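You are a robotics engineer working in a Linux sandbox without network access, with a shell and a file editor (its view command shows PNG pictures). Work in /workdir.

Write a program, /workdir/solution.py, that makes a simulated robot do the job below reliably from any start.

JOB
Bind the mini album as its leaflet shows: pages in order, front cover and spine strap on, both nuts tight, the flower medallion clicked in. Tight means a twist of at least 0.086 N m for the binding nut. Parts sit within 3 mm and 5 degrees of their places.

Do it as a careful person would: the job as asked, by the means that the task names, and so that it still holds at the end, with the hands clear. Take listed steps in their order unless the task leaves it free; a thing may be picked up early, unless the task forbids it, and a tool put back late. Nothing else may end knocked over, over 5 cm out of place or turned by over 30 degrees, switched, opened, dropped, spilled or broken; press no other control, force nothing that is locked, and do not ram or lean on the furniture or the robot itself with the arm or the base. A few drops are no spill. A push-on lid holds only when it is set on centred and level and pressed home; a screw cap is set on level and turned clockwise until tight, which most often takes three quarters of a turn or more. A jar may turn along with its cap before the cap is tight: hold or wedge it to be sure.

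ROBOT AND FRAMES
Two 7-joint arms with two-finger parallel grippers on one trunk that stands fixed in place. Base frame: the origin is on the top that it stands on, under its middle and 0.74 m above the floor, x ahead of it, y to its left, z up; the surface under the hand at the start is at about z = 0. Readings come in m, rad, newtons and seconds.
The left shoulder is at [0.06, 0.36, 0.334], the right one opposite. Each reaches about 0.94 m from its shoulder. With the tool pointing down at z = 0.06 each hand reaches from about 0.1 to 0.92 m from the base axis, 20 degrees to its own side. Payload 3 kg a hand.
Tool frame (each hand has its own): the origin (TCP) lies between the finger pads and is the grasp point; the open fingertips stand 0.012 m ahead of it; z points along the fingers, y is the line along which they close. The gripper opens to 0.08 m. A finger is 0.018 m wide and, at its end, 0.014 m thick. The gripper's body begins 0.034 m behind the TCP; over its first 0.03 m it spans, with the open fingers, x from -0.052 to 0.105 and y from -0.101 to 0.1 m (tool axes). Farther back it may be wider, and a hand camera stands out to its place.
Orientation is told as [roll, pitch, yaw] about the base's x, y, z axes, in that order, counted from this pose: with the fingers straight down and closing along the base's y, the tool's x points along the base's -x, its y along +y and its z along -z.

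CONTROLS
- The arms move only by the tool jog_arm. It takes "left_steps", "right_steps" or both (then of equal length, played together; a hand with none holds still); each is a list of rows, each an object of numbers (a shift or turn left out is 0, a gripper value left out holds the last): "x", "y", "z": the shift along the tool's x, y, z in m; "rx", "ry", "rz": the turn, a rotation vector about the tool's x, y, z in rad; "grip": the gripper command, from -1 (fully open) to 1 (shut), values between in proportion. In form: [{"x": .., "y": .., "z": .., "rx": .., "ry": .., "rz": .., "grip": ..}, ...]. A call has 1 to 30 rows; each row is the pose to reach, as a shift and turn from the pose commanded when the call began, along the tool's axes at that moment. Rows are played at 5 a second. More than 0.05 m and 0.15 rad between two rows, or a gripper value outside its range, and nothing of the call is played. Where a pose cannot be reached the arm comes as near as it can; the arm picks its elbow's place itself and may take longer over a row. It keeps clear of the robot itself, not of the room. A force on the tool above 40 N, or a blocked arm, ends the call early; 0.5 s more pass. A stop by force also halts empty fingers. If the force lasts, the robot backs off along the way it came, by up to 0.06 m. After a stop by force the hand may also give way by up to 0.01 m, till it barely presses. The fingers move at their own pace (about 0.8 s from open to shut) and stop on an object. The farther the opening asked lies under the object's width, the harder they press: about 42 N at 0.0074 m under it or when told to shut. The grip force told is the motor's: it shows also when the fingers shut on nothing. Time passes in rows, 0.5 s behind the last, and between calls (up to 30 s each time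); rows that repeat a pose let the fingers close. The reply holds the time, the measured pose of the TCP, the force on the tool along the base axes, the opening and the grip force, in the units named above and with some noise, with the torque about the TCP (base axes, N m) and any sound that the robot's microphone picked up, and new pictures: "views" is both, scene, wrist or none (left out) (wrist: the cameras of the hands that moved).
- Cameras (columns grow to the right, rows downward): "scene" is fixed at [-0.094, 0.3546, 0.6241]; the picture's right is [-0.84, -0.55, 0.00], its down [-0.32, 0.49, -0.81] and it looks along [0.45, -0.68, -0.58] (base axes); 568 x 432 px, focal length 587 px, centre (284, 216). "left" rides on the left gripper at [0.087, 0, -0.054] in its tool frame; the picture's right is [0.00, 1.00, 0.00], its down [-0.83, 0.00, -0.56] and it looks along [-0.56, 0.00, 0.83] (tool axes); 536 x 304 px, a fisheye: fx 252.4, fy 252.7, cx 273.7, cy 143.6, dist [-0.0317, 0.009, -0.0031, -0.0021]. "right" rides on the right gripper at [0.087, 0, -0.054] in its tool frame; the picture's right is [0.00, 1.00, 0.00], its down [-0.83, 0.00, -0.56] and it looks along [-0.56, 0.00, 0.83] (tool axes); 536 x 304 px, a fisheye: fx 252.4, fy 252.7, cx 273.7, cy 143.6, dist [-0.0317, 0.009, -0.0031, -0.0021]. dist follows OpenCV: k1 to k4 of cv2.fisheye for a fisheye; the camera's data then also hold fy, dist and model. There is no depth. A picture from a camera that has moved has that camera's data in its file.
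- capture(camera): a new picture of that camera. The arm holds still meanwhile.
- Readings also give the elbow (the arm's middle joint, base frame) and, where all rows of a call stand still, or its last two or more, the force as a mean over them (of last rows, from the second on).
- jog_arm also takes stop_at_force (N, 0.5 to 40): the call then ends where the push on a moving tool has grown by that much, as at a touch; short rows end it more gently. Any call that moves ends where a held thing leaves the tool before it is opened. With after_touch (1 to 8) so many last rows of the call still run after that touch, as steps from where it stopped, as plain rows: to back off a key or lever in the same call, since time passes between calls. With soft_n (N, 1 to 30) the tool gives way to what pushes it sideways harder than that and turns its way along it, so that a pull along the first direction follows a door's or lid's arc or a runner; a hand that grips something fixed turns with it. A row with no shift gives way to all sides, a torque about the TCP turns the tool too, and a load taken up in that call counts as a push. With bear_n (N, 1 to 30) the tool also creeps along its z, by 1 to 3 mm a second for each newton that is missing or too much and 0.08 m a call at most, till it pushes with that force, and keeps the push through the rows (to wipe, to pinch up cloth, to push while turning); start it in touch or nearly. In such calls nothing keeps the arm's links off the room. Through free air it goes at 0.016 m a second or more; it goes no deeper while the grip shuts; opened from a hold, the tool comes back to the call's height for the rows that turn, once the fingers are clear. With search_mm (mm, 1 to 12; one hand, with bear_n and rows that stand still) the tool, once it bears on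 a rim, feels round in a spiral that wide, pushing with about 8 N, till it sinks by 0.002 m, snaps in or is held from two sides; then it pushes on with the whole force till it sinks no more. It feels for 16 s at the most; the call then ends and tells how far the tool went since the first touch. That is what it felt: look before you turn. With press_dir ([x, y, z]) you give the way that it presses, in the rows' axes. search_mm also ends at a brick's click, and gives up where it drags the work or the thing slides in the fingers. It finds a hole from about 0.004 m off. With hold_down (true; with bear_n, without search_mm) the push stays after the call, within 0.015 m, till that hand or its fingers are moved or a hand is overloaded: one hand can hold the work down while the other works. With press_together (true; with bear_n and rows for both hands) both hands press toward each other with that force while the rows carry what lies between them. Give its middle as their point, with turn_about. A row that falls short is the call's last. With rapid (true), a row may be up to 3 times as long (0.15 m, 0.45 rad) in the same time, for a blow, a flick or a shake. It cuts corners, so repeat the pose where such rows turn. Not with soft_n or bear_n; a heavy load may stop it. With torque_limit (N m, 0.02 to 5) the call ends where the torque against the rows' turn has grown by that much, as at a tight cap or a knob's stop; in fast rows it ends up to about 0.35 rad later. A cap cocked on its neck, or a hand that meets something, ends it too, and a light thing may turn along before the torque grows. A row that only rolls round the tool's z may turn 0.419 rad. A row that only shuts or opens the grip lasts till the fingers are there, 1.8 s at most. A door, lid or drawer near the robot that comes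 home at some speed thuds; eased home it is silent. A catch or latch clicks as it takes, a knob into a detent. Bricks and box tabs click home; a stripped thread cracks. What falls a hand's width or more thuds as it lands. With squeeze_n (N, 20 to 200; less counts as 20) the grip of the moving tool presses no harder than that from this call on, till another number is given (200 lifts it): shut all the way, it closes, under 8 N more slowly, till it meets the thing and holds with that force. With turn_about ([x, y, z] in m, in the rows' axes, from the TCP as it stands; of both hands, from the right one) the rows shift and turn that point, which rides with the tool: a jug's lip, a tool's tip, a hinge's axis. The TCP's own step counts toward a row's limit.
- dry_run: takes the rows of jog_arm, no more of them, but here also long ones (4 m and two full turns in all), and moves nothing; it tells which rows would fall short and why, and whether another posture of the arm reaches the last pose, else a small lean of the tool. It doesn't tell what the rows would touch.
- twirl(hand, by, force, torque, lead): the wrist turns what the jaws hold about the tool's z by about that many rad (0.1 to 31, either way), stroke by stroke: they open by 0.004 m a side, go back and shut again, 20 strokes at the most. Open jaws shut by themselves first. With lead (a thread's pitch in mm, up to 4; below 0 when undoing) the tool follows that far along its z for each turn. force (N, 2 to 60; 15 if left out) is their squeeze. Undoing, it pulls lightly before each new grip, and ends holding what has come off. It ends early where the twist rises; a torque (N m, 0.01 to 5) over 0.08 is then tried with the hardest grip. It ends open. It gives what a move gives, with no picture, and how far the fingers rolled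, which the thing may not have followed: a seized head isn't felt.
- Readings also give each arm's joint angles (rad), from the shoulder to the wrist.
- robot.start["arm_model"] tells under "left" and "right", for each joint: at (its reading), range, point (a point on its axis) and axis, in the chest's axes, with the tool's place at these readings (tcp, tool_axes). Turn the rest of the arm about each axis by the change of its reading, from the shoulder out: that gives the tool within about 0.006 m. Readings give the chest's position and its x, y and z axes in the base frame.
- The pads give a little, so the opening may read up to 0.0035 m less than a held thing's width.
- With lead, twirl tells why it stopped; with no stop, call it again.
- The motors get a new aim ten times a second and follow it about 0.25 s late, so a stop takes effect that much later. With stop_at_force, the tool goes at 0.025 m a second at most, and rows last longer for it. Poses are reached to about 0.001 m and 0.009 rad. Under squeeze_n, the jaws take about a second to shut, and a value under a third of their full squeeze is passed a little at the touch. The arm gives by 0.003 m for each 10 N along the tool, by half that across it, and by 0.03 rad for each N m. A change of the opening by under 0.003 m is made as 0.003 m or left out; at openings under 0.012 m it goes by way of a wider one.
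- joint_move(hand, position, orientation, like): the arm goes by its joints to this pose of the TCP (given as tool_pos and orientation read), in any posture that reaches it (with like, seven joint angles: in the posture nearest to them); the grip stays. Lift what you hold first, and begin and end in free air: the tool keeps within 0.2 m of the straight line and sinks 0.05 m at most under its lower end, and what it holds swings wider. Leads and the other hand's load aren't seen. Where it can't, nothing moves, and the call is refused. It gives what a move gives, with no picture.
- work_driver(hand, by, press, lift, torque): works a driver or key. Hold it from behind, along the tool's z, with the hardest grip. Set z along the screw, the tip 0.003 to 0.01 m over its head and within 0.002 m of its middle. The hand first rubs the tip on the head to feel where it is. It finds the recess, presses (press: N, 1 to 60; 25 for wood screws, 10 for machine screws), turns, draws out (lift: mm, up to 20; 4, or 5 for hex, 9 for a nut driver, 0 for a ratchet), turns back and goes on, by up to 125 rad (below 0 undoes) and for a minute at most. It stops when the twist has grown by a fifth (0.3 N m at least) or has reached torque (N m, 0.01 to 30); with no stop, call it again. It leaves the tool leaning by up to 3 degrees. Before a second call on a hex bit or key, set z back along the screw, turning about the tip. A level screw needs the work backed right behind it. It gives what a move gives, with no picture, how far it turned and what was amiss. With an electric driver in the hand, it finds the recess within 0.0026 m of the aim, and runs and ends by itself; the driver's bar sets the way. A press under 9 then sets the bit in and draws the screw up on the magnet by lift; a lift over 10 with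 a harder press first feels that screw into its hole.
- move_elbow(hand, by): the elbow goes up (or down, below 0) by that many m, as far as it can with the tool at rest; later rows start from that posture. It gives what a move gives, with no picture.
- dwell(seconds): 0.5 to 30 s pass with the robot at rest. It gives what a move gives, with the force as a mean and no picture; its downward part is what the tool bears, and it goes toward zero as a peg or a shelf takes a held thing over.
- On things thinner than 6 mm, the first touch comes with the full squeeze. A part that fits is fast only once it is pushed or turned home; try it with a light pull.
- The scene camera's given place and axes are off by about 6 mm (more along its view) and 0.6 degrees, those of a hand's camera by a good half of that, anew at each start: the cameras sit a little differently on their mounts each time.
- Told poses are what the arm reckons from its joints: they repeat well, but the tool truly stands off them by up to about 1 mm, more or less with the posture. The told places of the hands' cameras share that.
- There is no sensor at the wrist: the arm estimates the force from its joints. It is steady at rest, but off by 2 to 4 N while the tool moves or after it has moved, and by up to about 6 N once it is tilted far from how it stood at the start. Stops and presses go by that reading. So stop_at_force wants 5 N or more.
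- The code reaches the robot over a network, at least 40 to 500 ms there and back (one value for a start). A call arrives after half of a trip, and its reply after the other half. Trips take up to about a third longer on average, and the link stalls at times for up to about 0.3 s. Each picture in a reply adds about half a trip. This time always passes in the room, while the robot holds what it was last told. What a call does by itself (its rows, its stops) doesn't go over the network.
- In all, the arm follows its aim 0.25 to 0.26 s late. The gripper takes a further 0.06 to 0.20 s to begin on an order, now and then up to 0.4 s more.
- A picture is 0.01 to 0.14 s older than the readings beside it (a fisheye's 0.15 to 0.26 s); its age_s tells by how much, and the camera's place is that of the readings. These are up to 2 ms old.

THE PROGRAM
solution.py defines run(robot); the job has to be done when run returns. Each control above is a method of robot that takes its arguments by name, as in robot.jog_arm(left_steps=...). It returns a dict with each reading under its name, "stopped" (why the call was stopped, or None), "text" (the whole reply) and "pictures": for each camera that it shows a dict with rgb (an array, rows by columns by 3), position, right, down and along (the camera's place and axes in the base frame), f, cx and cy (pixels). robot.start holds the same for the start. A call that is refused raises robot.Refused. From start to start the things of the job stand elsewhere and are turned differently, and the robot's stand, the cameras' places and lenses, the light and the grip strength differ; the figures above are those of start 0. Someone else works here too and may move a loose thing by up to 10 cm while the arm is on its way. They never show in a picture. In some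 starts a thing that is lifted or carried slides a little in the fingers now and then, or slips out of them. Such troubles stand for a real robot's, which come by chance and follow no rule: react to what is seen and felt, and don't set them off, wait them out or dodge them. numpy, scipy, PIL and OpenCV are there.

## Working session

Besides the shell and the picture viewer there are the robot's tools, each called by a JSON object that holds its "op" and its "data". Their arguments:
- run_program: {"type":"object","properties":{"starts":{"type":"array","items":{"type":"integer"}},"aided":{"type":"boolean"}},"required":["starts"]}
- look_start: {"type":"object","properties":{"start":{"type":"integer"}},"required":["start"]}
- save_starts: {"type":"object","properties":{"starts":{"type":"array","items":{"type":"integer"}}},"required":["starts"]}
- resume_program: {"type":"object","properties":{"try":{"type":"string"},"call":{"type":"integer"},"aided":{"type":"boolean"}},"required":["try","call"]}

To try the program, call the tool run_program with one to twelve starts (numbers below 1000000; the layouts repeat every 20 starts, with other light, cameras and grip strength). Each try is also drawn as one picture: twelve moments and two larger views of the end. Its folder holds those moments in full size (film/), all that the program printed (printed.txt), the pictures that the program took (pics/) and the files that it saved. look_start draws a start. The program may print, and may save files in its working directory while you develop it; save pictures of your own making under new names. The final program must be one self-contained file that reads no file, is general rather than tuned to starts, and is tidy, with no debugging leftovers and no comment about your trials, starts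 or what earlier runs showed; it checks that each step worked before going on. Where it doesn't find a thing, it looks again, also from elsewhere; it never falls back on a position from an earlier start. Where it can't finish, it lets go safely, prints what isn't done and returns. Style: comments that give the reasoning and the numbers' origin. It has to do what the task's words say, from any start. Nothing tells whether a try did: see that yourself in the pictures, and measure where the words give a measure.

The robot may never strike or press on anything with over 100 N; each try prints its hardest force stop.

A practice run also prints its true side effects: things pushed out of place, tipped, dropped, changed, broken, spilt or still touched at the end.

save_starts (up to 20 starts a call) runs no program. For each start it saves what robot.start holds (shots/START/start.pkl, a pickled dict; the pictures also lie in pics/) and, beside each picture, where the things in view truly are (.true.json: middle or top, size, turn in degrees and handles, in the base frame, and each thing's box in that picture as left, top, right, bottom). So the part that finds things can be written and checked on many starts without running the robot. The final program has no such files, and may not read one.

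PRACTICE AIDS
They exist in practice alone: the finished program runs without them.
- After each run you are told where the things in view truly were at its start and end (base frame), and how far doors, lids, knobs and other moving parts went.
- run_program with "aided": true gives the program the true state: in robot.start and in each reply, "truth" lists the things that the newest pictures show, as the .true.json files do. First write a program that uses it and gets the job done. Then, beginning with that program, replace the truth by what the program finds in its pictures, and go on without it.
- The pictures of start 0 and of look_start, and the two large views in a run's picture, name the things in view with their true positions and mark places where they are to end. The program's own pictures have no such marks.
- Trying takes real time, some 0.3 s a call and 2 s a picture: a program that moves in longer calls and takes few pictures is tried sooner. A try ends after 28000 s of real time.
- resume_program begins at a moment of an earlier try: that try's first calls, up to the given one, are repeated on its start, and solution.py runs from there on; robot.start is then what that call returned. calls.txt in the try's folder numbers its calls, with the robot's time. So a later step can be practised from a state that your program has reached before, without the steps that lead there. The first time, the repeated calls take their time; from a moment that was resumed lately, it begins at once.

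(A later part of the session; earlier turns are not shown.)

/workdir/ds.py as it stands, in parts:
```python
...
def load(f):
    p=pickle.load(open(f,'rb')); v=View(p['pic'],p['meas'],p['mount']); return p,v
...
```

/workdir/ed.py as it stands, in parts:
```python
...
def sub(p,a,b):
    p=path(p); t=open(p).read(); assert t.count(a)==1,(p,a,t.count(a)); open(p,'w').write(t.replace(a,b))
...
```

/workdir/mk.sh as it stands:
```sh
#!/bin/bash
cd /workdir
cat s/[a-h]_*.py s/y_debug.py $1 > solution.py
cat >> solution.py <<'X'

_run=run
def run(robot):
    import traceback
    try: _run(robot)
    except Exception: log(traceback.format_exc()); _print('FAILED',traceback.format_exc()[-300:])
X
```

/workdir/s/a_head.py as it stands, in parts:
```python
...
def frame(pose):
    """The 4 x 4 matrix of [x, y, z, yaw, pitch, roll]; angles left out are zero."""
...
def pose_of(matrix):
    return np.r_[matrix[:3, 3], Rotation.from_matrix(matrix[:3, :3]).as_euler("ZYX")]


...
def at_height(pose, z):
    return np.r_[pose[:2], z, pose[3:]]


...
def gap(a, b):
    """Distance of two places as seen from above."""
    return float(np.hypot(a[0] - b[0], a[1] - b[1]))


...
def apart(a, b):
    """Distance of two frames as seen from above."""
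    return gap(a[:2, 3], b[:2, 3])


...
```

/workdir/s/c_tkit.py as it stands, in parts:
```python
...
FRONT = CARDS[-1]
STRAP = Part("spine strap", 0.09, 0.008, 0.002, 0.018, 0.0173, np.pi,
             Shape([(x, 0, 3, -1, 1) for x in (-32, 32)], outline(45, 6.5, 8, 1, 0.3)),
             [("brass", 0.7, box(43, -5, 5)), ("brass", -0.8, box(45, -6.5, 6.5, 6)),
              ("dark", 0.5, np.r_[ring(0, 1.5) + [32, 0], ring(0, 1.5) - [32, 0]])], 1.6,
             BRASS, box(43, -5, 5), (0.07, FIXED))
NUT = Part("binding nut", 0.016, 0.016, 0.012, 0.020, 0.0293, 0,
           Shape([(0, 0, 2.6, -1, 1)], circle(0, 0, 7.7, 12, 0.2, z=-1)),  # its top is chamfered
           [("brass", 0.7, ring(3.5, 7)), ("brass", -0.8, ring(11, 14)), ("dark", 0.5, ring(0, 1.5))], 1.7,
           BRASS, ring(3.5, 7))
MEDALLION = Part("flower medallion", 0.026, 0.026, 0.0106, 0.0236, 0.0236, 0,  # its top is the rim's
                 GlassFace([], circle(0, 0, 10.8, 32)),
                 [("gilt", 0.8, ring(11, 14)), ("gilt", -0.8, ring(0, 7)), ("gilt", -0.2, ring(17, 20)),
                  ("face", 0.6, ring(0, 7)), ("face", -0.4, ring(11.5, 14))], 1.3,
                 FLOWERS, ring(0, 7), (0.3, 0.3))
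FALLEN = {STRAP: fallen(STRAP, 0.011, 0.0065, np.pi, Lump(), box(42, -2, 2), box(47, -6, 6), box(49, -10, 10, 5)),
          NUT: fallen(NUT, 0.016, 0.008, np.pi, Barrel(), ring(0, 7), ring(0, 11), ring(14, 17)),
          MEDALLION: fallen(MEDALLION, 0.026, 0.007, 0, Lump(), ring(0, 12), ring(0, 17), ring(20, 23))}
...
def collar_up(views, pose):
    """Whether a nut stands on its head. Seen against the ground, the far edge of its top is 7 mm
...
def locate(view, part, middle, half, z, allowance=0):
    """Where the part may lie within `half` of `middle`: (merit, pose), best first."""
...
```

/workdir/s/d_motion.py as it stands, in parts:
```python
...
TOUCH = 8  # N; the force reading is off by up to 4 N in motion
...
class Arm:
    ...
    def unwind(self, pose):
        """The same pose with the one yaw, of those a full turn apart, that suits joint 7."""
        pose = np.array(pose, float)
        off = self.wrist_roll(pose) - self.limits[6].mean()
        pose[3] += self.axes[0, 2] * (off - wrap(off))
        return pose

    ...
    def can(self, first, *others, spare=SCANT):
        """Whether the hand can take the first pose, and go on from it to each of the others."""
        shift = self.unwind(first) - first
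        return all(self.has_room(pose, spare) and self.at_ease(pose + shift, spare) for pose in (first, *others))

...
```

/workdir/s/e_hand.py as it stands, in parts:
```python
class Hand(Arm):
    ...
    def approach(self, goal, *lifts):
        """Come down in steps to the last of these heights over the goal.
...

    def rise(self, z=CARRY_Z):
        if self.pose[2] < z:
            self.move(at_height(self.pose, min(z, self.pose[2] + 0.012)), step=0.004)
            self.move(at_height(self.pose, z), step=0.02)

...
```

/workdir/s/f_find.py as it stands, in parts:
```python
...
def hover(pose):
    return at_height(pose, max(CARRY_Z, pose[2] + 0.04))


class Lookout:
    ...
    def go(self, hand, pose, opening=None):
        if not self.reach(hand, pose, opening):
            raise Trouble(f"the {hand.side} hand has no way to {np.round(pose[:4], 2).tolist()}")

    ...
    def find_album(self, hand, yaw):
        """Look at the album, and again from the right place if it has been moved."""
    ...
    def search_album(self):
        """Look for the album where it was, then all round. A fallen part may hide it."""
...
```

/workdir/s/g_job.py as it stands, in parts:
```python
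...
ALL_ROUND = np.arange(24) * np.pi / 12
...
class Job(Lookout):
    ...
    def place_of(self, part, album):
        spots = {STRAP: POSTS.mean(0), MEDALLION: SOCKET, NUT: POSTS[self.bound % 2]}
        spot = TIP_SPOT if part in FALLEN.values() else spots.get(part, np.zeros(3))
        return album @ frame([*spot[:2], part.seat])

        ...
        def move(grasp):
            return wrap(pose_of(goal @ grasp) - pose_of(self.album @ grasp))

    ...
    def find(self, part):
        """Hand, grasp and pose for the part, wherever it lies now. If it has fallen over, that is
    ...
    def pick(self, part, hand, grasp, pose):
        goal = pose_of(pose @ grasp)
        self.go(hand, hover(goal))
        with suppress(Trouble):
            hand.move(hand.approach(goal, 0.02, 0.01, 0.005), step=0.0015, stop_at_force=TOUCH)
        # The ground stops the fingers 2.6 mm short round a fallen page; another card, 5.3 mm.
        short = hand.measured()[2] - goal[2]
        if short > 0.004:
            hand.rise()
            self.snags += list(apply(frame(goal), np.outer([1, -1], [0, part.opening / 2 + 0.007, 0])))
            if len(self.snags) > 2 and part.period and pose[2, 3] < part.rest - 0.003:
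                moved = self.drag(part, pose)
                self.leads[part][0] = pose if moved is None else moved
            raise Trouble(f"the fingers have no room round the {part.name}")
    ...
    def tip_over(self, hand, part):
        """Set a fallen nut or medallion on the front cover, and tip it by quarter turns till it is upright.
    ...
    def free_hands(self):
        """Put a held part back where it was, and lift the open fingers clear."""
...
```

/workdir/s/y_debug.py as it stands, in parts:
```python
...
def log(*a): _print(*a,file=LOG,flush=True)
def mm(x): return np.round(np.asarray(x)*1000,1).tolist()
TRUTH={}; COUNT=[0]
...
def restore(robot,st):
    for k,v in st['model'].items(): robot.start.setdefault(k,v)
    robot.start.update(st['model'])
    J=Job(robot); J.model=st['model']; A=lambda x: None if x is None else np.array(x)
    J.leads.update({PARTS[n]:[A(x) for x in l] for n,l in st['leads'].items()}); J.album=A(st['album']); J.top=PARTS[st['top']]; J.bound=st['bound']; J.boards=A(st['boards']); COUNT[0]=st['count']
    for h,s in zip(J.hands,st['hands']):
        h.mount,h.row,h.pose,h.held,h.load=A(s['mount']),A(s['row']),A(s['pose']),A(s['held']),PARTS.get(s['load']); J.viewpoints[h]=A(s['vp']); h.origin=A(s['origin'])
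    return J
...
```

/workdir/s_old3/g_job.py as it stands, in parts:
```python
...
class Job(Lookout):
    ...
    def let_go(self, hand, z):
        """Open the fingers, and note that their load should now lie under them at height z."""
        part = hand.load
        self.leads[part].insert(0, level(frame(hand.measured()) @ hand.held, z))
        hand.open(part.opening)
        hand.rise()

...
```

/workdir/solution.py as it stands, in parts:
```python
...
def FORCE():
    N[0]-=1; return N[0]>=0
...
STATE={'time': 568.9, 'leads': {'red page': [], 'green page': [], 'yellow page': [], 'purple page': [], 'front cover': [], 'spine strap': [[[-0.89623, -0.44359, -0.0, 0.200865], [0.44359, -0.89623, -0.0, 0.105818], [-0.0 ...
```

```bash
cd /workdir && cat -n s/g_job.py | sed -n 331,600p; cat s/z_7.py s/z_8.py s/z_9.py
```

```text
   331	        stances = [frame([0, 0, hand.load.thickness]) @ np.linalg.inv(hand.held),
   332	                   frame([0, 0, 0.007, 0, -0.4]) @ fingers, frame([0, 0, 0.018, 0, 1.05]) @ fingers]
   333	        choice = self.plainest(spot, [frame([0, 0, 0, yaw]) for yaw in ALL_ROUND])
   334	        for tipper, turn in sorted(choice, key=lambda option: option[0] is not hand):
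   335	            down, back, forward = (pose_of(spot @ turn @ stance) for stance in stances)
   336	            if hand.can(down, hover(down)) and tipper.can(back, forward, hover(back)):
   337	                break
   338	        else:
   339	            raise Trouble("no hand can lean over the album")
   340	        self.go(hand, hover(down))
   341	        down = hand.approach(down, 0.015, 0.006)
   342	        hand.move(at_height(down, down[2] - 0.003), step=0.002, stop_at_force=TOUCH)
   343	        hand.let_go(hand.load.seat)
   344	        for _ in range(5):
   345	            self.go(tipper, np.r_[hover(back)[:4], 0, 0], part.opening)
   346	            view = tipper.look()
   347	            if any(apart(pose, spot) < 0.02 and not (part is NUT and collar_up([view], pose))
   348	                   for _, pose in locate(view, part, spot[:2, 3], (0.05, 0.05), FRONT.seat + part.thickness)) and not FORCE():
   349	                return
   350	            tipper.move(tipper.unwind(hover(back)))
   351	            tipper.move(tipper.approach(back, 0.015, 0.006), step=0.002, stop_at_force=TOUCH)
   352	            tipper.shut(20)
   353	            gripped = tipper.grips(part)
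   354	            if gripped:
   355	                tipper.move(at_height(tipper.pose, forward[2]), tipper.unwind(forward), stop_at_force=2 * TOUCH)
   356	            tipper.open(part.width + 0.008)
   357	            tipper.rise()
   358	            if not gripped:
   359	                return
   360	
   361	    def free_hands(self):
   362	        """Put a held part back where it was, and lift the open fingers clear."""
   363	        for hand in self.hands:
   364	            if hand.load:
   365	                goal, lowest = pose_of(hand.origin @ np.linalg.inv(hand.held)), TIPS
   366	                hand.rise()
   367	                with suppress(Trouble, self.robot.Refused):  # else it is set down where the hand is
   368	                    lowest = goal[2] + MM if self.reach(hand, hover(goal)) else lowest
   369	                if hand.load:
   370	                    hand.move(at_height(hand.pose, lowest), step=0.003, stop_at_force=TOUCH)
   371	                    hand.let_go(hand.origin[2, 3])
   372	            elif hand.pose[2] < CARRY_Z - MM:
   373	                hand.open(max(hand.read("opening"), NUT_OPEN))
   374	                hand.rise()
   375	
   376	    def put_in(self, part, place, fasten=None):
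   377	        """Go on from wherever the part is till it is seen in its place, then fasten it."""
   378	        for attempt in range(10):
   379	            try:
   380	                if attempt:  # whatever went wrong may have moved the album
   381	                    self.free_hands()
   382	                    self.search_album()
   383	                self.make_room()
   384	                hand, grasp, pose = self.find(part)
   385	                if not self.in_place(part, pose):
   386	                    self.pick(part, hand, grasp, pose)
   387	                    place(hand)
   388	                    hand, grasp, pose = self.find(part)
   389	                if not self.in_place(part, pose):
   390	                    raise Trouble(f"the {part.name} lies beside its place")
   391	                if fasten:
   392	                    fasten(pose)
   393	                self.leads[part].pop(0)
   394	                return
   395	            except (Trouble, self.robot.Refused) as trouble:
   396	                print("A step did not work out:", trouble)
   397	        raise Trouble("ten attempts have failed")
   398	
   399	    # ----- setting down
   400	
   401	    def choose_seat(self, hand):
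   402	        """A pose in reach at which the hand has its load in place, with the least turn from here."""
   403	        poses = sorted(map(hand.unwind, self.seats(hand.load, self.album, hand.held)),
   404	                       key=lambda pose: abs(pose[3] - hand.pose[3]))
   405	        for spare, pose in product((AMPLE, SCANT), poses):
   406	            if hand.can(pose, hover(pose), spare=spare):
   407	                return pose
   408	        raise Trouble(f"the {hand.side} hand does not reach the album")
   409	
   410	    def aim(self, hand):
   411	        """The pose at which the hand, turned as it is, has its load in place."""
   412	        return min(self.seats(hand.load, self.album, hand.held), key=lambda pose: abs(wrap(pose[3] - hand.pose[3])))
   413	
   414	    def insert(self, hand, entry, depth, is_in, hops=HOPS):
   415	        """Lower the load till it has entered its place; returns whether it has.
   416	
   417	        Its top is at `entry` when it meets the album, and is lowered by `depth` from there.
   418	        `is_in` judges its pose after that.
   419	        """
   420	        hand.see_load(self.find_album(hand, self.choose_seat(hand)[3]))
   421	        self.go(hand, at_height(self.choose_seat(hand), CARRY_Z))
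   422	        lift = entry - hand.load.seat
   423	        hand.approach(self.aim(hand), lift + 0.016)
   424	        hand.see_load(hand.look())
   425	        for hop in hops:
   426	            hand.rise(self.aim(hand)[2] + lift + 0.008)
   427	            goal = hand.approach(self.aim(hand) + np.r_[hop, np.zeros(4)], lift + 0.01, lift + 0.006, lift + 0.002)
   428	            hand.move(at_height(goal, goal[2] + lift - depth), step=0.0012, stop_at_force=TOUCH)
   429	            if is_in(hand.see_load(hand.look(), "pushed")):
   430	                return True
   431	        return False
   432	
   433	    def thread(self, hand):
   434	        """Lower a card or the strap on to both posts and let it drop the last millimetres."""
   435	        part = hand.load
   436	        holes = POSTS - (part is STRAP) * POSTS.mean(0) - [0, 0, part.thickness]
   437	
   438	        def height(pose):
   439	            return apply(pose, holes)[:, 2].max()
   440	
   441	        if not self.insert(hand, POST_TIP + part.thickness, 0.005, lambda pose: height(pose) < POST_TIP - 0.0025):
   442	            raise Trouble(f"the {part.name} does not find the posts")
   443	        for _ in range(4):
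   444	            # A hole that is off by over 0.8 mm catches on the shoulder. Circling inward from the
   445	            # thread's play of 1.3 mm draws the light album to the middle of the holes.
   446	            seat = self.aim(hand)
   447	            middle = at_height(hand.pose, seat[2] + SHOULDER + 0.002 + part.thickness - part.seat)
   448	            circles = [middle + np.r_[np.cos(k * np.pi / 4), np.sin(k * np.pi / 4), np.zeros(4)] * radius
   449	                       for k, radius in enumerate(np.linspace(0.002, 0.0006, 24))]
   450	            hand.jog([middle] + circles + [middle], stop_at_force=TOUCH)
   451	            # The strap is pressed on lightly. Round a card the fingertips stop 0.9 mm over the stack,
   452	            # which they would drag, and over the nut board.
   453	            lowest = max(seat[2] - 0.0015, max(part.seat - part.thickness, 0.008) + 0.0009 + tips_under(seat[4]))
   454	            hand.move(at_height(middle, lowest), step=0.0012, stop_at_force=TOUCH)
   455	            if height(hand.see_load(hand.look(), "pushed")) < SHOULDER - 0.0005:
   456	                hand.let_go(part.seat)
   457	                return
   458	        raise Trouble(f"the {part.name} sticks on the posts")
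   459	
   460	    def stack(self, card):
   461	        def note(pose):
   462	            self.album, self.top = level(pose, 0), card
   463	        self.put_in(card, self.thread, note)
   464	
   465	    def start_nut(self, hand):
   466	        # On its post the nut stands only 2 mm lower than on the post's tip, and its thread would
   467	        # carry the album off. So in doubt it is let go there too; the next look tells.
   468	        standing = NUT.seat + PLAY[NUT]
   469	        try:
   470	            self.insert(hand, POST_TIP + NUT.thickness, 0.003, lambda pose: pose[2, 3] < standing + 0.0011, HOPS[:4])
   471	        finally:
   472	            if hand.load and hand.pose[2] < CARRY_Z - 0.01:
   473	                hand.let_go(standing)
   474	
   475	    def start_medallion(self, hand):
   476	        standing = MEDALLION.seat + PLAY[MEDALLION]
   477	        if not self.insert(hand, MEDALLION.seat + 0.0025, 0.0025,
   478	                           lambda pose: hand.snapped or pose[2, 3] < standing + 0.0009):
   479	            raise Trouble("the medallion does not find its hole")
   480	        hand.let_go(standing)
   481	
   482	    # ----- fastening
   483	
   484	    @staticmethod
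   485	    def stroke(hand, middle, half, step):
   486	        """Take a new grip on the nut and turn it clockwise from `half` before to `half` after the
   487	        middle pose, bearing on it. Returns the push at the end."""
   488	        free = at_height(hand.pose, middle[2])
   489	        back = list(np.linspace(free, turned(middle, half), 4))
   490	        # The arm gives 1 mm for 2.4 N here, so 6 mm make 14 N; the pads hold about 21 N.
   491	        pressed = at_height(middle, middle[2] - 0.006)
   492	        turns = [turned(pressed, turn) for turn in np.linspace(half, -half, round(2 * half / step) + 1)]
   493	        openings = [None, NUT_OPEN, None, None, None, 0]
   494	        poses = [free, *back, back[-1], (back[-1] + turns[0]) / 2, *turns]
   495	        if not hand.jog(poses, openings, squeeze_n=200) or not hand.grips(NUT):
   496	            raise Trouble("the fingers lost the nut")
   497	        return hand.read("contact_force")[2]
   498	
   499	    def see_swing(self, view):
   500	        """How far the album has turned about the nut in the fingers, by its cover's colours."""
   501	        turns = np.arange(-1.4, 0.7, 0.01)
   502	        pivots = [frame([*view.hand[:2, 3], FRONT.seat, pose_of(self.album)[3] + turn]) for turn in turns]
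   503	
   504	        def blueness(points):
   505	            points = np.c_[points, np.zeros(len(points))] - POSTS[self.bound]
   506	            shades, seen = view.sample(np.array([apply(pivot, points) for pivot in pivots]))
   507	            return (shades[..., 2] - shades[..., 0]) * seen
   508	
   509	        # The fingers may hide much of the navy field, and its gold crosses repeat; both count.
   510	        field, margin = (np.clip(blueness(box(50, -29, 12.5, band) * MM) - 0.1, 0, 0.2).sum(1) for band in (0, 10))
   511	        crosses = FRONT.shape.spots[:, :2]
   512	        ground = np.min([blueness(crosses + step) for step in 5 * MM * np.r_[np.eye(2), -np.eye(2)]], axis=0)
   513	        return turns[np.argmax(field - margin + 12 * np.clip(ground - blueness(crosses), 0, 0.3).sum(1))]
   514	
   515	    def turn_nut(self, turns):
   516	        """Work the nut on from so many turns, till it is tight or the album has crept too far.
   517	
   518	        There is no room for the other hand to hold the album, so the push on the nut holds it, and
   519	        also gauges the twist: the album only turns along at 0.016 N m for each newton of push.
   520	        With 7 N or more that is over 0.11 N m, against the 0.086 N m asked for. Should the album
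   521	        be wedged, the pads slip instead, at over 0.12 N m. Returns the new count of turns.
   522	        """
   523	        post = POSTS[self.bound]
   524	        hand, over = self.upright(post, self.album, NUT_TURNS)
   525	        self.find_album(hand, over[3])
   526	        hand, over = self.upright(post, self.album, NUT_TURNS)
   527	        self.go(hand, at_height(over, CARRY_Z), NUT_OPEN)
   528	        over = hand.approach(over, 0.015, 0.006, 0)
   529	        unloaded, swing, crept, proofs = hand.read("contact_force")[2], 0, 0, 0
   530	        while turns < PAST_TIGHT and abs(crept) < CREEP:
   531	            # Short, slow strokes at the end keep the album from swinging far.
   532	            half, step = (SECTOR, 0.25) if turns < NEARLY_DOWN else (0.3, 0.1)
   533	            push = self.stroke(hand, turned(over, swing), half, step) - unloaded
   534	            turns += half / np.pi
   535	            swing = self.see_swing(hand.look())
   536	            if swing < crept - 0.2:  # the picture tells it to 0.05 rad
   537	                # Without the push, the tight nut carries the album back to where it lay.
   538	                free = at_height(hand.pose, hand.measured()[2] + 0.0005)
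   539	                hand.move(free, turned(free, -swing))
   540	                swing = crept = self.see_swing(hand.look())
   541	                proofs += push > 7
   542	                turns = PAST_TIGHT if proofs == 3 else max(turns, NEARLY_DOWN)
   543	            elif half == SECTOR:
   544	                crept = swing
   545	        hand.jog([at_height(hand.pose, hand.measured()[2] + 0.0005)] * 2, [None, NUT_OPEN])
   546	        hand.rise()
   547	        self.album = self.album @ frame([*post, swing]) @ frame(-post)
   548	        return turns
   549	
   550	    def screw(self, pose):
   551	        """Run the nut down from where it stands and tighten it."""
   552	        sunk = NUT.seat + PLAY[NUT] - pose[2, 3]
   553	        home, turns = self.album, self.turn_nut(sunk / PITCH if sunk > MM else 0)  # under 1 mm is not sure
   554	        while turns < PAST_TIGHT:
   555	            self.slide(home)
   556	            turns = self.turn_nut(turns)
   557	        found = self.close_in(NUT, self.place_of(NUT, self.album))
   558	        if found and found[2][2, 3] > NUT.seat + 0.0015:
   559	            raise Trouble("the nut has not gone down to the strap")
   560	        self.bound += 1
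   561	
   562	    def click(self, pose):
   563	        """Press the medallion home with the fingertips; the pads would slip at the 22 N it takes."""
   564	        hand, over = self.upright(SOCKET, self.album)
   565	        over = np.r_[pose[:2, 3], MEDALLION.seat + TIPS, over[3:]]
   566	        self.go(hand, hover(over), 0.004)
   567	        over = hand.approach(over, 0.015, 0.008)
   568	        hand.move(at_height(over, over[2] - 0.012), step=0.001, stop_at_force=32)
   569	        hand.rise()
   570	        if not (self.left.snapped or self.right.snapped):
   571	            self.loose = MEDALLION
   572	            raise Trouble("the medallion did not click")

# ---- practice only: let the load go at a random row of the carry
import random
DROP=[None]; RND=random.Random()
_jog=Arm.jog
def jog(self,poses,openings=(),**o):
    if self.load and DROP[0] is not None:
        if DROP[0]<len(poses):
            k=max(0,DROP[0]-1); DROP[0]=None; log('DROPPING',self.load.name,mm(poses[k]))
            ps=(list(poses)+[poses[-1]]*3)[:k+3]
            return _jog(self,ps,[None]*k+[self.load.opening],**o)
        DROP[0]-=len(poses)-1
    return _jog(self,poses,openings,**o)
Arm.jog=jog
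_lg=Hand.let_go
def lg(self,z):
    part=self.load; _lg(self,z)
    if DROP[0] is None and ARMED[0]:
        ARMED[0]=False; self.look()
        log('LANDED',part.name,[(mm(t['centre']),t['yaw'],t['tilt'],mm(t['foot_top_z'])) for n in TRUTH for t in TRUTH[n] if n.split()[-1]==part.name.split()[-1] and 'back' not in n and (part in (STRAP,MEDALLION) or gap(t['centre'],self.pose)<.08)])
Hand.let_go=lg
ARMED=[False]
def arm(J,hand,part):
    d=gap(hand.pose,J.album[:2,3]); DROP[0]=RND.randint(1,int(d/.04)+7); ARMED[0]=True
def run(robot):
    RND.seed(repr(robot.start['left_tool_pos'])+repr(robot.start['pictures']['scene']['f'])+'a')
    J=Job(robot); J.survey(); J.make_room()
    other=J.leads[NUT].pop(1); il=J.is_loose
    J.is_loose=lambda p,x: il(p,x) and (p is not NUT or apart(x,other)>.012)
    for part,n in ((NUT,3),(MEDALLION,3),(STRAP,3)):
        home=None; fails=0; k=0
        while k<=n and fails<3:
            try:
                J.free_hands()
                if home is not None: J.search_album()
                hand,grasp,pose=J.find(part)
                if home is None: home=pose
                J.pick(part,hand,grasp,pose)
                log('PICKED',part.name,k); fails=0; k+=1
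                if k>1:
                    J.reach(hand,np.r_[home[:2,3],CARRY_Z,hand.pose[3:]])
                    hand.see_load(hand.look())
                if k>n:
                    J.free_hands(); break
                arm(J,hand,part)
                J.find_album(hand,J.choose_seat(hand)[3]); J.go(hand,at_height(J.choose_seat(hand),CARRY_Z))
                DROP[0]=0; hand.move(at_height(hand.pose,.05),step=.005)
            except (Trouble,robot.Refused) as t:
                log('PRINT',t); DROP[0]=None; fails+='slipped' not in str(t)
                if 'not to be found' in str(t): fails=3
        log('RESULT',part.name,'ok' if k>n else 'FAILED at %d'%k)
        checkpoint(J,part.name.split()[1])
    J.free_hands()

# ---- practice only: let the load go at a random row of the carry
import random
DROP=[None]; RND=random.Random()
_jog=Arm.jog
def jog(self,poses,openings=(),**o):
    if self.load and DROP[0] is not None:
        if DROP[0]<len(poses):
            k=max(0,DROP[0]-1); DROP[0]=None; log('DROPPING',self.load.name,mm(poses[k]))
            ps=(list(poses)+[poses[-1]]*3)[:k+3]
            return _jog(self,ps,[None]*k+[self.load.opening],**o)
        DROP[0]-=len(poses)-1
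    return _jog(self,poses,openings,**o)
Arm.jog=jog
_lg=Hand.let_go
def lg(self,z):
    part=self.load; _lg(self,z)
    if DROP[0] is None and ARMED[0]:
        ARMED[0]=False; self.look()
        log('LANDED',part.name,[(mm(t['centre']),t['yaw'],t['tilt'],mm(t['foot_top_z'])) for n in TRUTH for t in TRUTH[n] if n.split()[-1]==part.name.split()[-1] and 'back' not in n and (part in (STRAP,MEDALLION) or gap(t['centre'],self.pose)<.08)])
Hand.let_go=lg
ARMED=[False]
def arm(J,hand,part):
    d=gap(hand.pose,J.album[:2,3]); DROP[0]=RND.randint(1,int(d/.04)+7); ARMED[0]=True
def run(robot):
    RND.seed(repr(robot.start['left_tool_pos'])+repr(robot.start['pictures']['scene']['f'])+'a')
    J=Job(robot); J.survey()
    todo=set(CARDS)
    th=J.thread
    def thread(hand):
        if hand.load in todo: todo.remove(hand.load); arm(J,hand,hand.load)
        try: th(hand)
        finally: DROP[0]=None; ARMED[0]=False
    J.thread=thread
    for card in CARDS:
        try: J.stack(card)
        except Trouble: log('RESULT',card.name,'FAILED'); break
    J.free_hands(); robot.capture(camera='scene')
N=[0]
def FORCE():
    N[0]-=1; return N[0]>=0
def state(name,at):
    t=min(TRUTH[name],key=lambda t:gap(t['centre'],at)); log('STATE',name,mm(t['centre']),t['yaw'],t['tilt']); return t
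_locate=locate
def locate(view,part,middle,half,z,*a):
    r=_locate(view,part,middle,half,z,*a)
    if half[0]==.05: state(part.name,middle); log('  seen',len(r),part is NUT and r and collar_up([view],r[0][1]))
    return r
def run(robot):
    for k,v in STATE['model'].items(): robot.start.setdefault(k,v)
    J=restore(robot,STATE)
    def flip(part,n):
        hand,grasp,pose=J.find(part); F=FALLEN[part]; J.leads[F]=J.leads[part]
        J.pick(part,hand,grasp,pose); hand.held=hand.held@frame([0,0,-.004 if part is not STRAP else 0]); hand.load=F; N[0]=n
        J.find_album(hand,hand.pose[3]); (J.roll_over if part is STRAP else J.tip_over)(hand,part)
    def back(part,home):
        for _ in range(6):
            try:
                J.free_hands(); J.search_album()
                hand,grasp,pose=J.find(part); J.pick(part,hand,grasp,pose); hand.origin=home; J.free_hands(); return
            except Trouble as e: log('PRINT',e)
    for part in (NUT,MEDALLION):
        home=J.leads[part][0]
        for k in range(2):
            try: flip(part,1)
            except Trouble as e: log('PRINT',e)
        back(part,home)
    for k in range(3):
        try:
            hand,grasp,pose=J.find(STRAP); J.pick(STRAP,hand,grasp,pose); J.find_album(hand,hand.pose[3])
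            spot=pose_of(J.place_of(FALLEN[STRAP],J.album)); J.go(hand,np.r_[spot[:2],.09,hand.pose[3],0,0])
            r=next(r for r in (1.3,-1.3,1.1,-1.1,.9,-.9) if hand.can(np.r_[spot[:2],.115,hand.pose[3],0,r]))
            hand.move(np.r_[spot[:2],.115,hand.pose[3],0,0],np.r_[spot[:2],.115,hand.pose[3],0,r]); hand.let_go(.017); hand.move(np.r_[spot[:2],.09,hand.pose[3],0,0])
        except Trouble as e: log('PRINT',e)
        for j in range(6):
            try:
                J.free_hands(); J.search_album(); state('spine strap',(0,0))
                hand,grasp,pose=J.find(STRAP); J.pick(STRAP,hand,grasp,pose); log('PICKED'); J.free_hands(); break
            except Trouble as e: log('PRINT',e)
```

```bash
cd /workdir && ls runs | tail -50 | tr '\n' ' '; echo; grep -H "LANDED" runs/05[0-3]*/log.txt | grep -i "strap\|medal" | cut -c1-170; cat res.py dsum.py sm.sh
```

```text
039_start19 040_start19 041_start19 042_start19 043_start14 044_start14 044_start5 045_start100 045_start101 045_start102 045_start103 045_start107 045_start108 045_start109 045_start111 045_start113 045_start114 045_start117 045_start119 046_start111 047_start100 047_start108 047_start109 047_start111 047_start114 047_start119 048_start200 048_start201 048_start203 048_start204 048_start206 048_start209 048_start211 048_start213 048_start216 048_start219 049_start202 049_start205 049_start207 049_start208 049_start209 049_start212 049_start214 049_start217 049_start218 049_start219 050_start109 051_start109 052_start109 053_start109 
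"""res.py RUN CHECKPOINT zscript : builds solution.py with the state embedded; prints the call to resume at"""
import sys,glob,json,subprocess,re
d=sorted(glob.glob('/workdir/runs/%s*'%sys.argv[1]))[0]
st=json.load(open(f'{d}/cp_{sys.argv[2]}.json'))
subprocess.run(['./mk.sh',sys.argv[3]])
open('/workdir/solution.py','a').write('\nSTATE=%r\n'%st)
L=[l for l in open(d+'/calls.txt') if 'dwell' in l]
def t(l): return float(l.split()[1])
print(d.split('/')[-1],st['time'],min(L,key=lambda l:abs(t(l)-st['time'])))
import glob,re,sys
S={'the fingers have no room':'ROOM','the fingers missed':'MISS','not to be found':'LOST','album is not where':'ALB','beside its place':'BESIDE','does not find':'NOFIND','sticks on':'STICK','stopped on its way':'STOP','met something':'MET','slipped':'/','no way to':'NOWAY','does not reach':'NOREACH'}
for d in sorted(glob.glob('runs/%s_*'%sys.argv[1])):
    o=[]
    for l in open(d+'/log.txt'):
        if l.startswith('LANDED'):
            t=[x for x in eval(l[l.index('['):])]; t=max(t,key=lambda x:x[2]) if t else None
            o.append('\n   '+l.split()[1]+('(%d,z%d)'%(t[2],t[3][1]) if t else '(?)'))
        elif l.startswith('PRINT'): o.append(next((v for k,v in S.items() if k in l),l[6:70].strip()))
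        elif l.startswith(('drag','slide','turn_over','nudge')): o.append(l.split()[0]+('-' if 'False' in l else ''))
        elif l.startswith(('RESULT','Trace')): o.append(l.strip())
        elif 'passed its limit' in l: o.append('FORCE')
    print(d[5:],' '.join(o).replace('\n   ',' | '))
#!/bin/bash
# summary of runs: sm.sh 045
for d in /workdir/runs/$1_*; do echo "== $(basename $d) $(grep CHECKPOINT $d/log.txt | awk '{printf "%s:%d ", substr($2,1,4), $3}')"; grep -E "PRINT|^slide|^drag|NOTCLEAR|Traceback|Error|hardest|leant|thud|crack" $d/log.txt | grep -v "album is bound" | cut -c1-${2:-200} | head -${3:-8}; done
```

```bash
cd /workdir && grep -H "LANDED" runs/048*/log.txt | grep -i "strap\|medal" | cut -c6-150; python dsum.py 048; python dsum.py 049
```

```text
048_start200/log.txt:LANDED flower medallion [([293.0, -176.0, 7.0], 10.0, 180, [0.0, 13.0])]
048_start200/log.txt:LANDED spine strap [([219.0, -78.0, 13.0], -69.0, 0, [8.0, 17.0])]
048_start201/log.txt:LANDED flower medallion [([254.0, -50.0, 7.0], -147.0, 0, [0.0, 13.0])]
048_start201/log.txt:LANDED flower medallion [([251.0, -48.0, 7.0], -170.0, 0, [0.0, 13.0])]
048_start201/log.txt:LANDED flower medallion [([271.0, -108.0, 10.0], -168.0, 0, [3.0, 16.0])]
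048_start201/log.txt:LANDED spine strap [([294.0, -61.0, 5.0], 92.0, 180, [0.0, 9.0])]
048_start203/log.txt:LANDED flower medallion [([275.0, -71.0, 10.0], -143.0, 0, [3.0, 16.0])]
048_start203/log.txt:LANDED flower medallion [([286.0, -38.0, 7.0], -150.0, 0, [0.0, 13.0])]
048_start203/log.txt:LANDED flower medallion [([279.0, -56.0, 7.0], 173.0, 2, [0.0, 14.0])]
048_start204/log.txt:LANDED flower medallion [([210.0, -61.0, 7.0], -110.0, 0, [0.0, 13.0])]
048_start204/log.txt:LANDED flower medallion [([207.0, -61.0, 7.0], -159.0, 0, [0.0, 13.0])]
048_start204/log.txt:LANDED flower medallion [([228.0, -56.0, 7.0], -142.0, 180, [0.0, 13.0])]
048_start204/log.txt:LANDED spine strap [([174.0, -4.0, 13.0], -66.0, 0, [8.0, 17.0])]
048_start206/log.txt:LANDED flower medallion [([238.0, -89.0, 10.0], -39.0, 180, [3.0, 16.0])]
048_start206/log.txt:LANDED spine strap [([166.0, 44.0, 14.0], -104.0, 10, [1.0, 26.0])]
048_start206/log.txt:LANDED spine strap [([230.0, -42.0, 8.0], 79.0, 110, [1.0, 16.0])]
048_start209/log.txt:LANDED flower medallion [([180.0, 61.0, 20.0], -116.0, 0, [13.0, 27.0])]
048_start209/log.txt:LANDED spine strap [([202.0, 106.0, 21.0], -116.0, 0, [16.0, 25.0])]
048_start211/log.txt:LANDED flower medallion [([173.0, 30.0, 23.0], -91.0, 0, [16.0, 29.0])]
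048_start211/log.txt:LANDED flower medallion [([180.0, -23.0, 7.0], 141.0, 174, [-2.0, 15.0])]
048_start211/log.txt:LANDED spine strap [([188.0, 64.0, 17.0], -99.0, 7, [7.0, 26.0])]
048_start211/log.txt:LANDED spine strap [([215.0, -33.0, 5.0], 46.0, 178, [-1.0, 11.0])]
048_start213/log.txt:LANDED flower medallion [([185.0, -34.0, 7.0], -143.0, 3, [-1.0, 14.0])]
048_start213/log.txt:LANDED flower medallion [([181.0, 46.0, 20.0], -144.0, 0, [13.0, 27.0])]
048_start213/log.txt:LANDED flower medallion [([183.0, -12.0, 7.0], 161.0, 0, [0.0, 13.0])]
048_start213/log.txt:LANDED spine strap [([197.0, -146.0, 5.0], -74.0, 0, [0.0, 9.0])]
048_start213/log.txt:LANDED spine strap [([185.0, -91.0, 8.0], -72.0, 0, [3.0, 12.0])]
048_start213/log.txt:LANDED spine strap [([193.0, -109.0, 8.0], -72.0, 0, [3.0, 12.0])]
048_start216/log.txt:LANDED flower medallion [([245.0, -63.0, 7.0], 44.0, 180, [0.0, 13.0])]
048_start216/log.txt:LANDED spine strap [([293.0, -68.0, 5.0], -102.0, 0, [0.0, 9.0])]
048_start216/log.txt:LANDED spine strap [([290.0, -75.0, 5.0], -98.0, 0, [0.0, 9.0])]
048_start216/log.txt:LANDED spine strap [([277.0, -74.0, 5.0], 77.0, 177, [-1.0, 12.0])]
048_start219/log.txt:LANDED flower medallion [([158.0, -85.0, 10.0], -117.0, 0, [3.0, 16.0])]
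048_start219/log.txt:LANDED flower medallion [([159.0, 2.0, 7.0], -174.0, 0, [0.0, 13.0])]
048_start219/log.txt:LANDED flower medallion [([164.0, 13.0, 7.0], 130.0, 0, [0.0, 13.0])]
048_start219/log.txt:LANDED spine strap [([131.0, -1.0, 5.0], 78.0, 110, [-2.0, 13.0])]
048_start200 slide  | binding(90,z22) / LOST RESULT binding nut FAILED at 1  | flower(180,z13) / LOST RESULT flower medallion FAILED at 1  | spine(0,z17) / ROOM FORCE drag ROOM ROOM RESULT spine strap FAILED at 1
048_start201  | binding(0,z12) /  | binding(0,z15) / ROOM  | binding(0,z15) / RESULT binding nut ok  | flower(0,z13) / ROOM  | flower(0,z13) / ROOM ROOM  | flower(0,z16) / ROOM RESULT flower medallion ok  | spine(180,z9) / MISS MISS MISS RESULT spine strap FAILED at 1
048_start203  | binding(180,z15) /  | binding(?) / LOST RESULT binding nut FAILED at 2  | flower(0,z16) /  | flower(0,z13) /  | flower(2,z14) / RESULT flower medallion ok / MISS MISS MISS RESULT spine strap FAILED at 1
048_start204  | binding(0,z15) /  | binding(0,z12) /  | binding(0,z12) / RESULT binding nut ok  | flower(0,z13) /  | flower(0,z13) /  | flower(180,z13) / LOST RESULT flower medallion FAILED at 3  | spine(0,z17) / ROOM FORCE drag ROOM ROOM RESULT spine strap FAILED at 1
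048_start206  | binding(0,z15) / ROOM  | binding(90,z22) / LOST RESULT binding nut FAILED at 2  | flower(180,z16) / LOST RESULT flower medallion FAILED at 1  | spine(10,z26) /  | spine(110,z16) / LOST RESULT spine strap FAILED at 2
048_start209  | binding(0,z15) /  | binding(?) / LOST RESULT binding nut FAILED at 2  | flower(0,z27) / LOST RESULT flower medallion FAILED at 1  | spine(0,z25) / MISS MISS MISS RESULT spine strap FAILED at 1
048_start211  | binding(180,z15) /  | binding(180,z15) /  | binding(180,z15) / RESULT binding nut ok  | flower(0,z29) /  | flower(174,z15) / LOST RESULT flower medallion FAILED at 2  | spine(7,z26) /  | spine(178,z11) / MISS MISS MISS RESULT spine strap FAILED at 2
048_start213  | binding(90,z19) / LOST RESULT binding nut FAILED at 1  | flower(3,z14) /  | flower(0,z27) /  | flower(0,z13) / RESULT flower medallion ok  | spine(0,z9) /  | spine(0,z12) / ROOM drag ROOM  | spine(0,z12) / LOST RESULT spine strap FAILED at 3
048_start216  | binding(0,z12) / ROOM  | binding(0,z15) /  | binding(0,z15) / RESULT binding nut ok  | flower(180,z13) / LOST RESULT flower medallion FAILED at 1  | spine(0,z9) /  | spine(0,z9) / ROOM drag ROOM  | spine(177,z12) / MISS MISS MISS RESULT spine strap FAILED at 3
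048_start219  | binding(90,z19) / LOST RESULT binding nut FAILED at 1  | flower(0,z16) /  | flower(0,z13) /  | flower(0,z13) / RESULT flower medallion ok  | spine(110,z13) / LOST RESULT spine strap FAILED at 1
049_start202  | red(?) /  | green(27,z28) / drag ROOM drag ROOM ROOM drag ROOM ROOM drag ROOM ROOM drag ROOM ROOM RESULT green page FAILED
049_start205  | red(?) /  | green(12,z24) /  | yellow(0,z6) /  | purple(0,z19) /  | front(0,z11) / ROOM drag ROOM
049_start207  | red(23,z41) /  | green(34,z34) / drag- drag- drag- drag- drag- drag- drag ROOM drag ROOM ROOM drag ROOM ROOM drag ROOM ROOM drag ROOM ROOM RESULT green page FAILED
049_start208  | red(22,z40) /  | green(5,z19) /  | yellow(25,z27) / drag ROOM drag ROOM ROOM drag ROOM ROOM drag ROOM ROOM drag ROOM ROOM RESULT yellow page FAILED
049_start209  | red(?) /  | green(6,z14) / ROOM drag ROOM ROOM drag ROOM ROOM drag ROOM ROOM drag- ROOM drag- ROOM RESULT green page FAILED
049_start212  | red(12,z24) /  | green(12,z26) /  | yellow(10,z21) /  | purple(0,z22) /  | front(5,z12) /
049_start214 slide  | red(2,z23) / / ROOM  | green(0,z21) /  | yellow(2,z23) / drag  | purple(3,z23) /  | front(0,z19) /
049_start217  | red(?) /  | green(12,z24) /  | yellow(0,z6) /  | purple(?) / STICK  | front(3,z21) /
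049_start218  | red(0,z3) / ROOM FORCE drag ROOM ROOM drag ROOM ROOM drag ROOM ROOM FORCE drag ROOM ROOM RESULT red page FAILED
049_start219  | red(0,z3) / ROOM drag ROOM ROOM drag ROOM ROOM drag ROOM  | green(10,z19) /  | yellow(0,z6) /  | purple(0,z6) / ROOM drag ROOM ROOM drag ROOM ROOM  | front(0,z3) / ROOM drag ROOM
```

```bash
cd /workdir && cat ed.py && cp -r s s_old8 && cat > /tmp/e.py <<'X'
from ed import *
sub('g_job','''        self.go(hand, hover(down))
        down = hand.approach(down, 0.015, 0.006)
        hand.move(at_height(down, down[2] - 0.003), step=0.002, stop_at_force=TOUCH)
        hand.let_go(hand.load.seat)
''','''        self.go(hand, hover(down))
        hand.lower(at_height(down, down[2] - 0.003))
        hand.let_go(hand.load.seat)
''')
sub('g_job','''            if any(apart(pose, spot) < 0.02 and not (part is NUT and collar_up([view], pose))
                   for _, pose in locate(view, part, spot[:2, 3], (0.05, 0.05), FRONT.seat + part.thickness)) and not FORCE():
                return
            tipper.move(tipper.unwind(hover(back)))
            tipper.move(tipper.approach(back, 0.015, 0.006), step=0.002, stop_at_force=TOUCH)
''','''            seen = locate(view, part, spot[:2, 3], (0.05, 0.05), FRONT.seat + part.thickness)
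            if any(apart(pose, spot) < 0.02 and not (part is NUT and collar_up([view], pose)) for _, pose in seen):
                return
            tipper.move(tipper.unwind(hover(back)))
            tipper.lower(back)
''')
sub('e_hand','''    def rise(self''','''    def lower(self, goal):
        """Come down to the goal, or till something stops the hand."""
        with suppress(Trouble):
            self.move(self.approach(goal, 0.02, 0.01, 0.005), step=0.0015, stop_at_force=TOUCH)

    def rise(self''')
sub('g_job','''        with suppress(Trouble):
            hand.move(hand.approach(goal, 0.02, 0.01, 0.005), step=0.0015, stop_at_force=TOUCH)
        # The ground''','''        hand.lower(goal)
        # The ground''')
X
PYTHONPATH=. python /tmp/e.py; grep -n "let_go" s/g_job.py
```

```text
import glob
def path(p): return p if '/' in p else glob.glob('/workdir/s/'+p+'*')[0]
def sub(p,a,b):
    p=path(p); t=open(p).read(); assert t.count(a)==1,(p,a,t.count(a)); open(p,'w').write(t.replace(a,b))
def between(p,a,b,new):
    """replace from the start of a up to (not including) b"""
    p=path(p); t=open(p).read(); assert t.count(a)==1,(p,a,t.count(a)); i=t.index(a); j=t.index(b,i+1) if b else len(t); open(p,'w').write(t[:i]+new+t[j:])
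316:                hand.let_go(hand.load.seat)
341:        hand.let_go(hand.load.seat)
369:                    hand.let_go(hand.origin[2, 3])
454:                hand.let_go(part.seat)
471:                hand.let_go(standing)
478:        hand.let_go(standing)
```

```bash
cd /workdir && cat > s/z_9.py <<'X'
N=[0]
def state(name,at):
    t=min(TRUTH[name],key=lambda t:gap(t['centre'],at)); log('STATE',name,mm(t['centre']),t['yaw'],t['tilt']); return t
_locate=locate
def locate(view,part,middle,half,z,*a):
    r=_locate(view,part,middle,half,z,*a)
    if half[0]==.05:
        state(part.name,middle); log('  seen',len(r)); N[0]-=1
        if N[0]>=0: return []
    return r
def run(robot):
    for k,v in STATE['model'].items(): robot.start.setdefault(k,v)
    J=restore(robot,STATE)
    def flip(part,n):
        hand,grasp,pose=J.find(part); F=FALLEN[part]; J.leads[F]=J.leads[part]
        J.pick(part,hand,grasp,pose); hand.held=hand.held@frame([0,0,-.0035]); hand.load=F; N[0]=n
        J.find_album(hand,hand.pose[3]); J.tip_over(hand,part)
    def back(part,home):
        for _ in range(6):
            try:
                J.free_hands(); J.search_album()
                hand,grasp,pose=J.find(part); J.pick(part,hand,grasp,pose); hand.origin=home; J.free_hands(); return
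            except Trouble as e: log('PRINT',e)
    for part in (MEDALLION,):
        home=J.leads[part][0]
        for k in range(2):
            try: flip(part,1)
            except Trouble as e: log('PRINT',e)
        back(part,home)
    for k in range(2):
        try:
            hand,grasp,pose=J.find(STRAP); J.pick(STRAP,hand,grasp,pose); J.find_album(hand,hand.pose[3])
            spot=pose_of(J.place_of(FALLEN[STRAP],J.album))
            r,t=next((r,t) for r in (1.35,-1.35,1.2,-1.2) for t in sorted(ALL_ROUND,key=lambda t:abs(np.sin(t))) if hand.can(hand.unwind(np.r_[spot[:2],.125,spot[3]+t,0,r])) and hand.can(np.r_[spot[:2],.125,spot[3]+t,0,0]))
            o=hand.unwind(np.r_[spot[:2],.125,spot[3]+t,0,0]); J.go(hand,o)
            hand.move(np.r_[o[:5],r]); hand.let_go(.017); hand.move(o)
        except (Trouble,StopIteration) as e: log('PRINT',repr(e))
        for j in range(6):
            try:
                J.free_hands(); J.search_album(); state('spine strap',(0,0))
                hand,grasp,pose=J.find(STRAP); J.pick(STRAP,hand,grasp,pose); log('PICKED'); J.free_hands(); break
            except Trouble as e: log('PRINT',e)
X
python res.py 047_start109 front s/z_9.py
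```

```text
047_start109 568.9 371 568.9 s dwell
```

{"op": "resume_program", "data": {"try": "047_start109", "call": 371, "aided": true}}

```text
start 109: the program ran to its end; ended at 3600 s after 2223 calls; force stops 0; side effects: none; picture: runs/054_start109/film.png
truly, at the start (base frame, m): album back cover middle [0.231, -0.104, 0.012], turned -17.0 degrees; album page middle [0.379, -0.292, 0.017], turned -92.0 degrees; album page middle [0.388, 0.06, 0.017], turned -92.0 degrees; album page middle [0.381, -0.204, 0.017], turned -92.0 degrees; album page middle [0.386, -0.028, 0.017], turned -92.0 degrees; album front cover middle [0.384, -0.116, 0.018], turned -92.0 degrees; spine strap middle [0.202, 0.106, 0.021], turned -116.0 degrees; binding nut middle [0.25, -0.224, 0.014], turned -42.0 degrees; binding nut middle [0.245, -0.305, 0.014], turned 10.0 degrees; flower medallion middle [0.18, 0.061, 0.02], turned -116.0 degrees; album leaflet middle [0.578, -0.149, 0.133], turned -88.0 degrees; brush glue middle [0.395, 0.22, 0.068], turned -90.0 degrees; navy card back middle [0.402, 0.29, 0.019], turned -90.0 degrees; inked core middle [0.33, 0.22, 0.02], turned -90.0 degrees; charm leaflet middle [0.584, 0.46, 0.133], turned -90.0 degrees; right layer board middle [0.325, 0.255, 0.022], turned -90.0 degrees
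truly, at the end (base frame, m): album back cover middle [0.23, -0.106, 0.012], turned -16.0 degrees; album page middle [0.23, -0.106, 0.004], turned -16.0 degrees; album page middle [0.23, -0.106, 0.007], turned -16.0 degrees; album page middle [0.229, -0.106, 0.009], turned -16.0 degrees; album page middle [0.229, -0.106, 0.011], turned -16.0 degrees; album front cover middle [0.229, -0.106, 0.014], turned -16.0 degrees; spine strap middle [0.284, -0.172, 0.005], turned 148.0 degrees; binding nut middle [0.25, -0.225, 0.014], turned -42.0 degrees; binding nut middle [0.245, -0.306, 0.014], turned 10.0 degrees; flower medallion middle [0.233, -0.085, 0.022], turned -157.0 degrees; nut board middle [0.258, -0.267, 0.004], turned -96.0 degrees; page board middle [0.384, -0.116, 0.008], turned -92.0 degrees; trim board middle [0.19, 0.083, 0.008], turned -116.0 degrees; album leaflet middle [0.578, -0.149, 0.133], turned -88.0 degrees; inked core middle [0.33, 0.22, 0.02], turned -90.0 degrees; brush glue middle [0.395, 0.22, 0.068], turned -90.0 degrees
```

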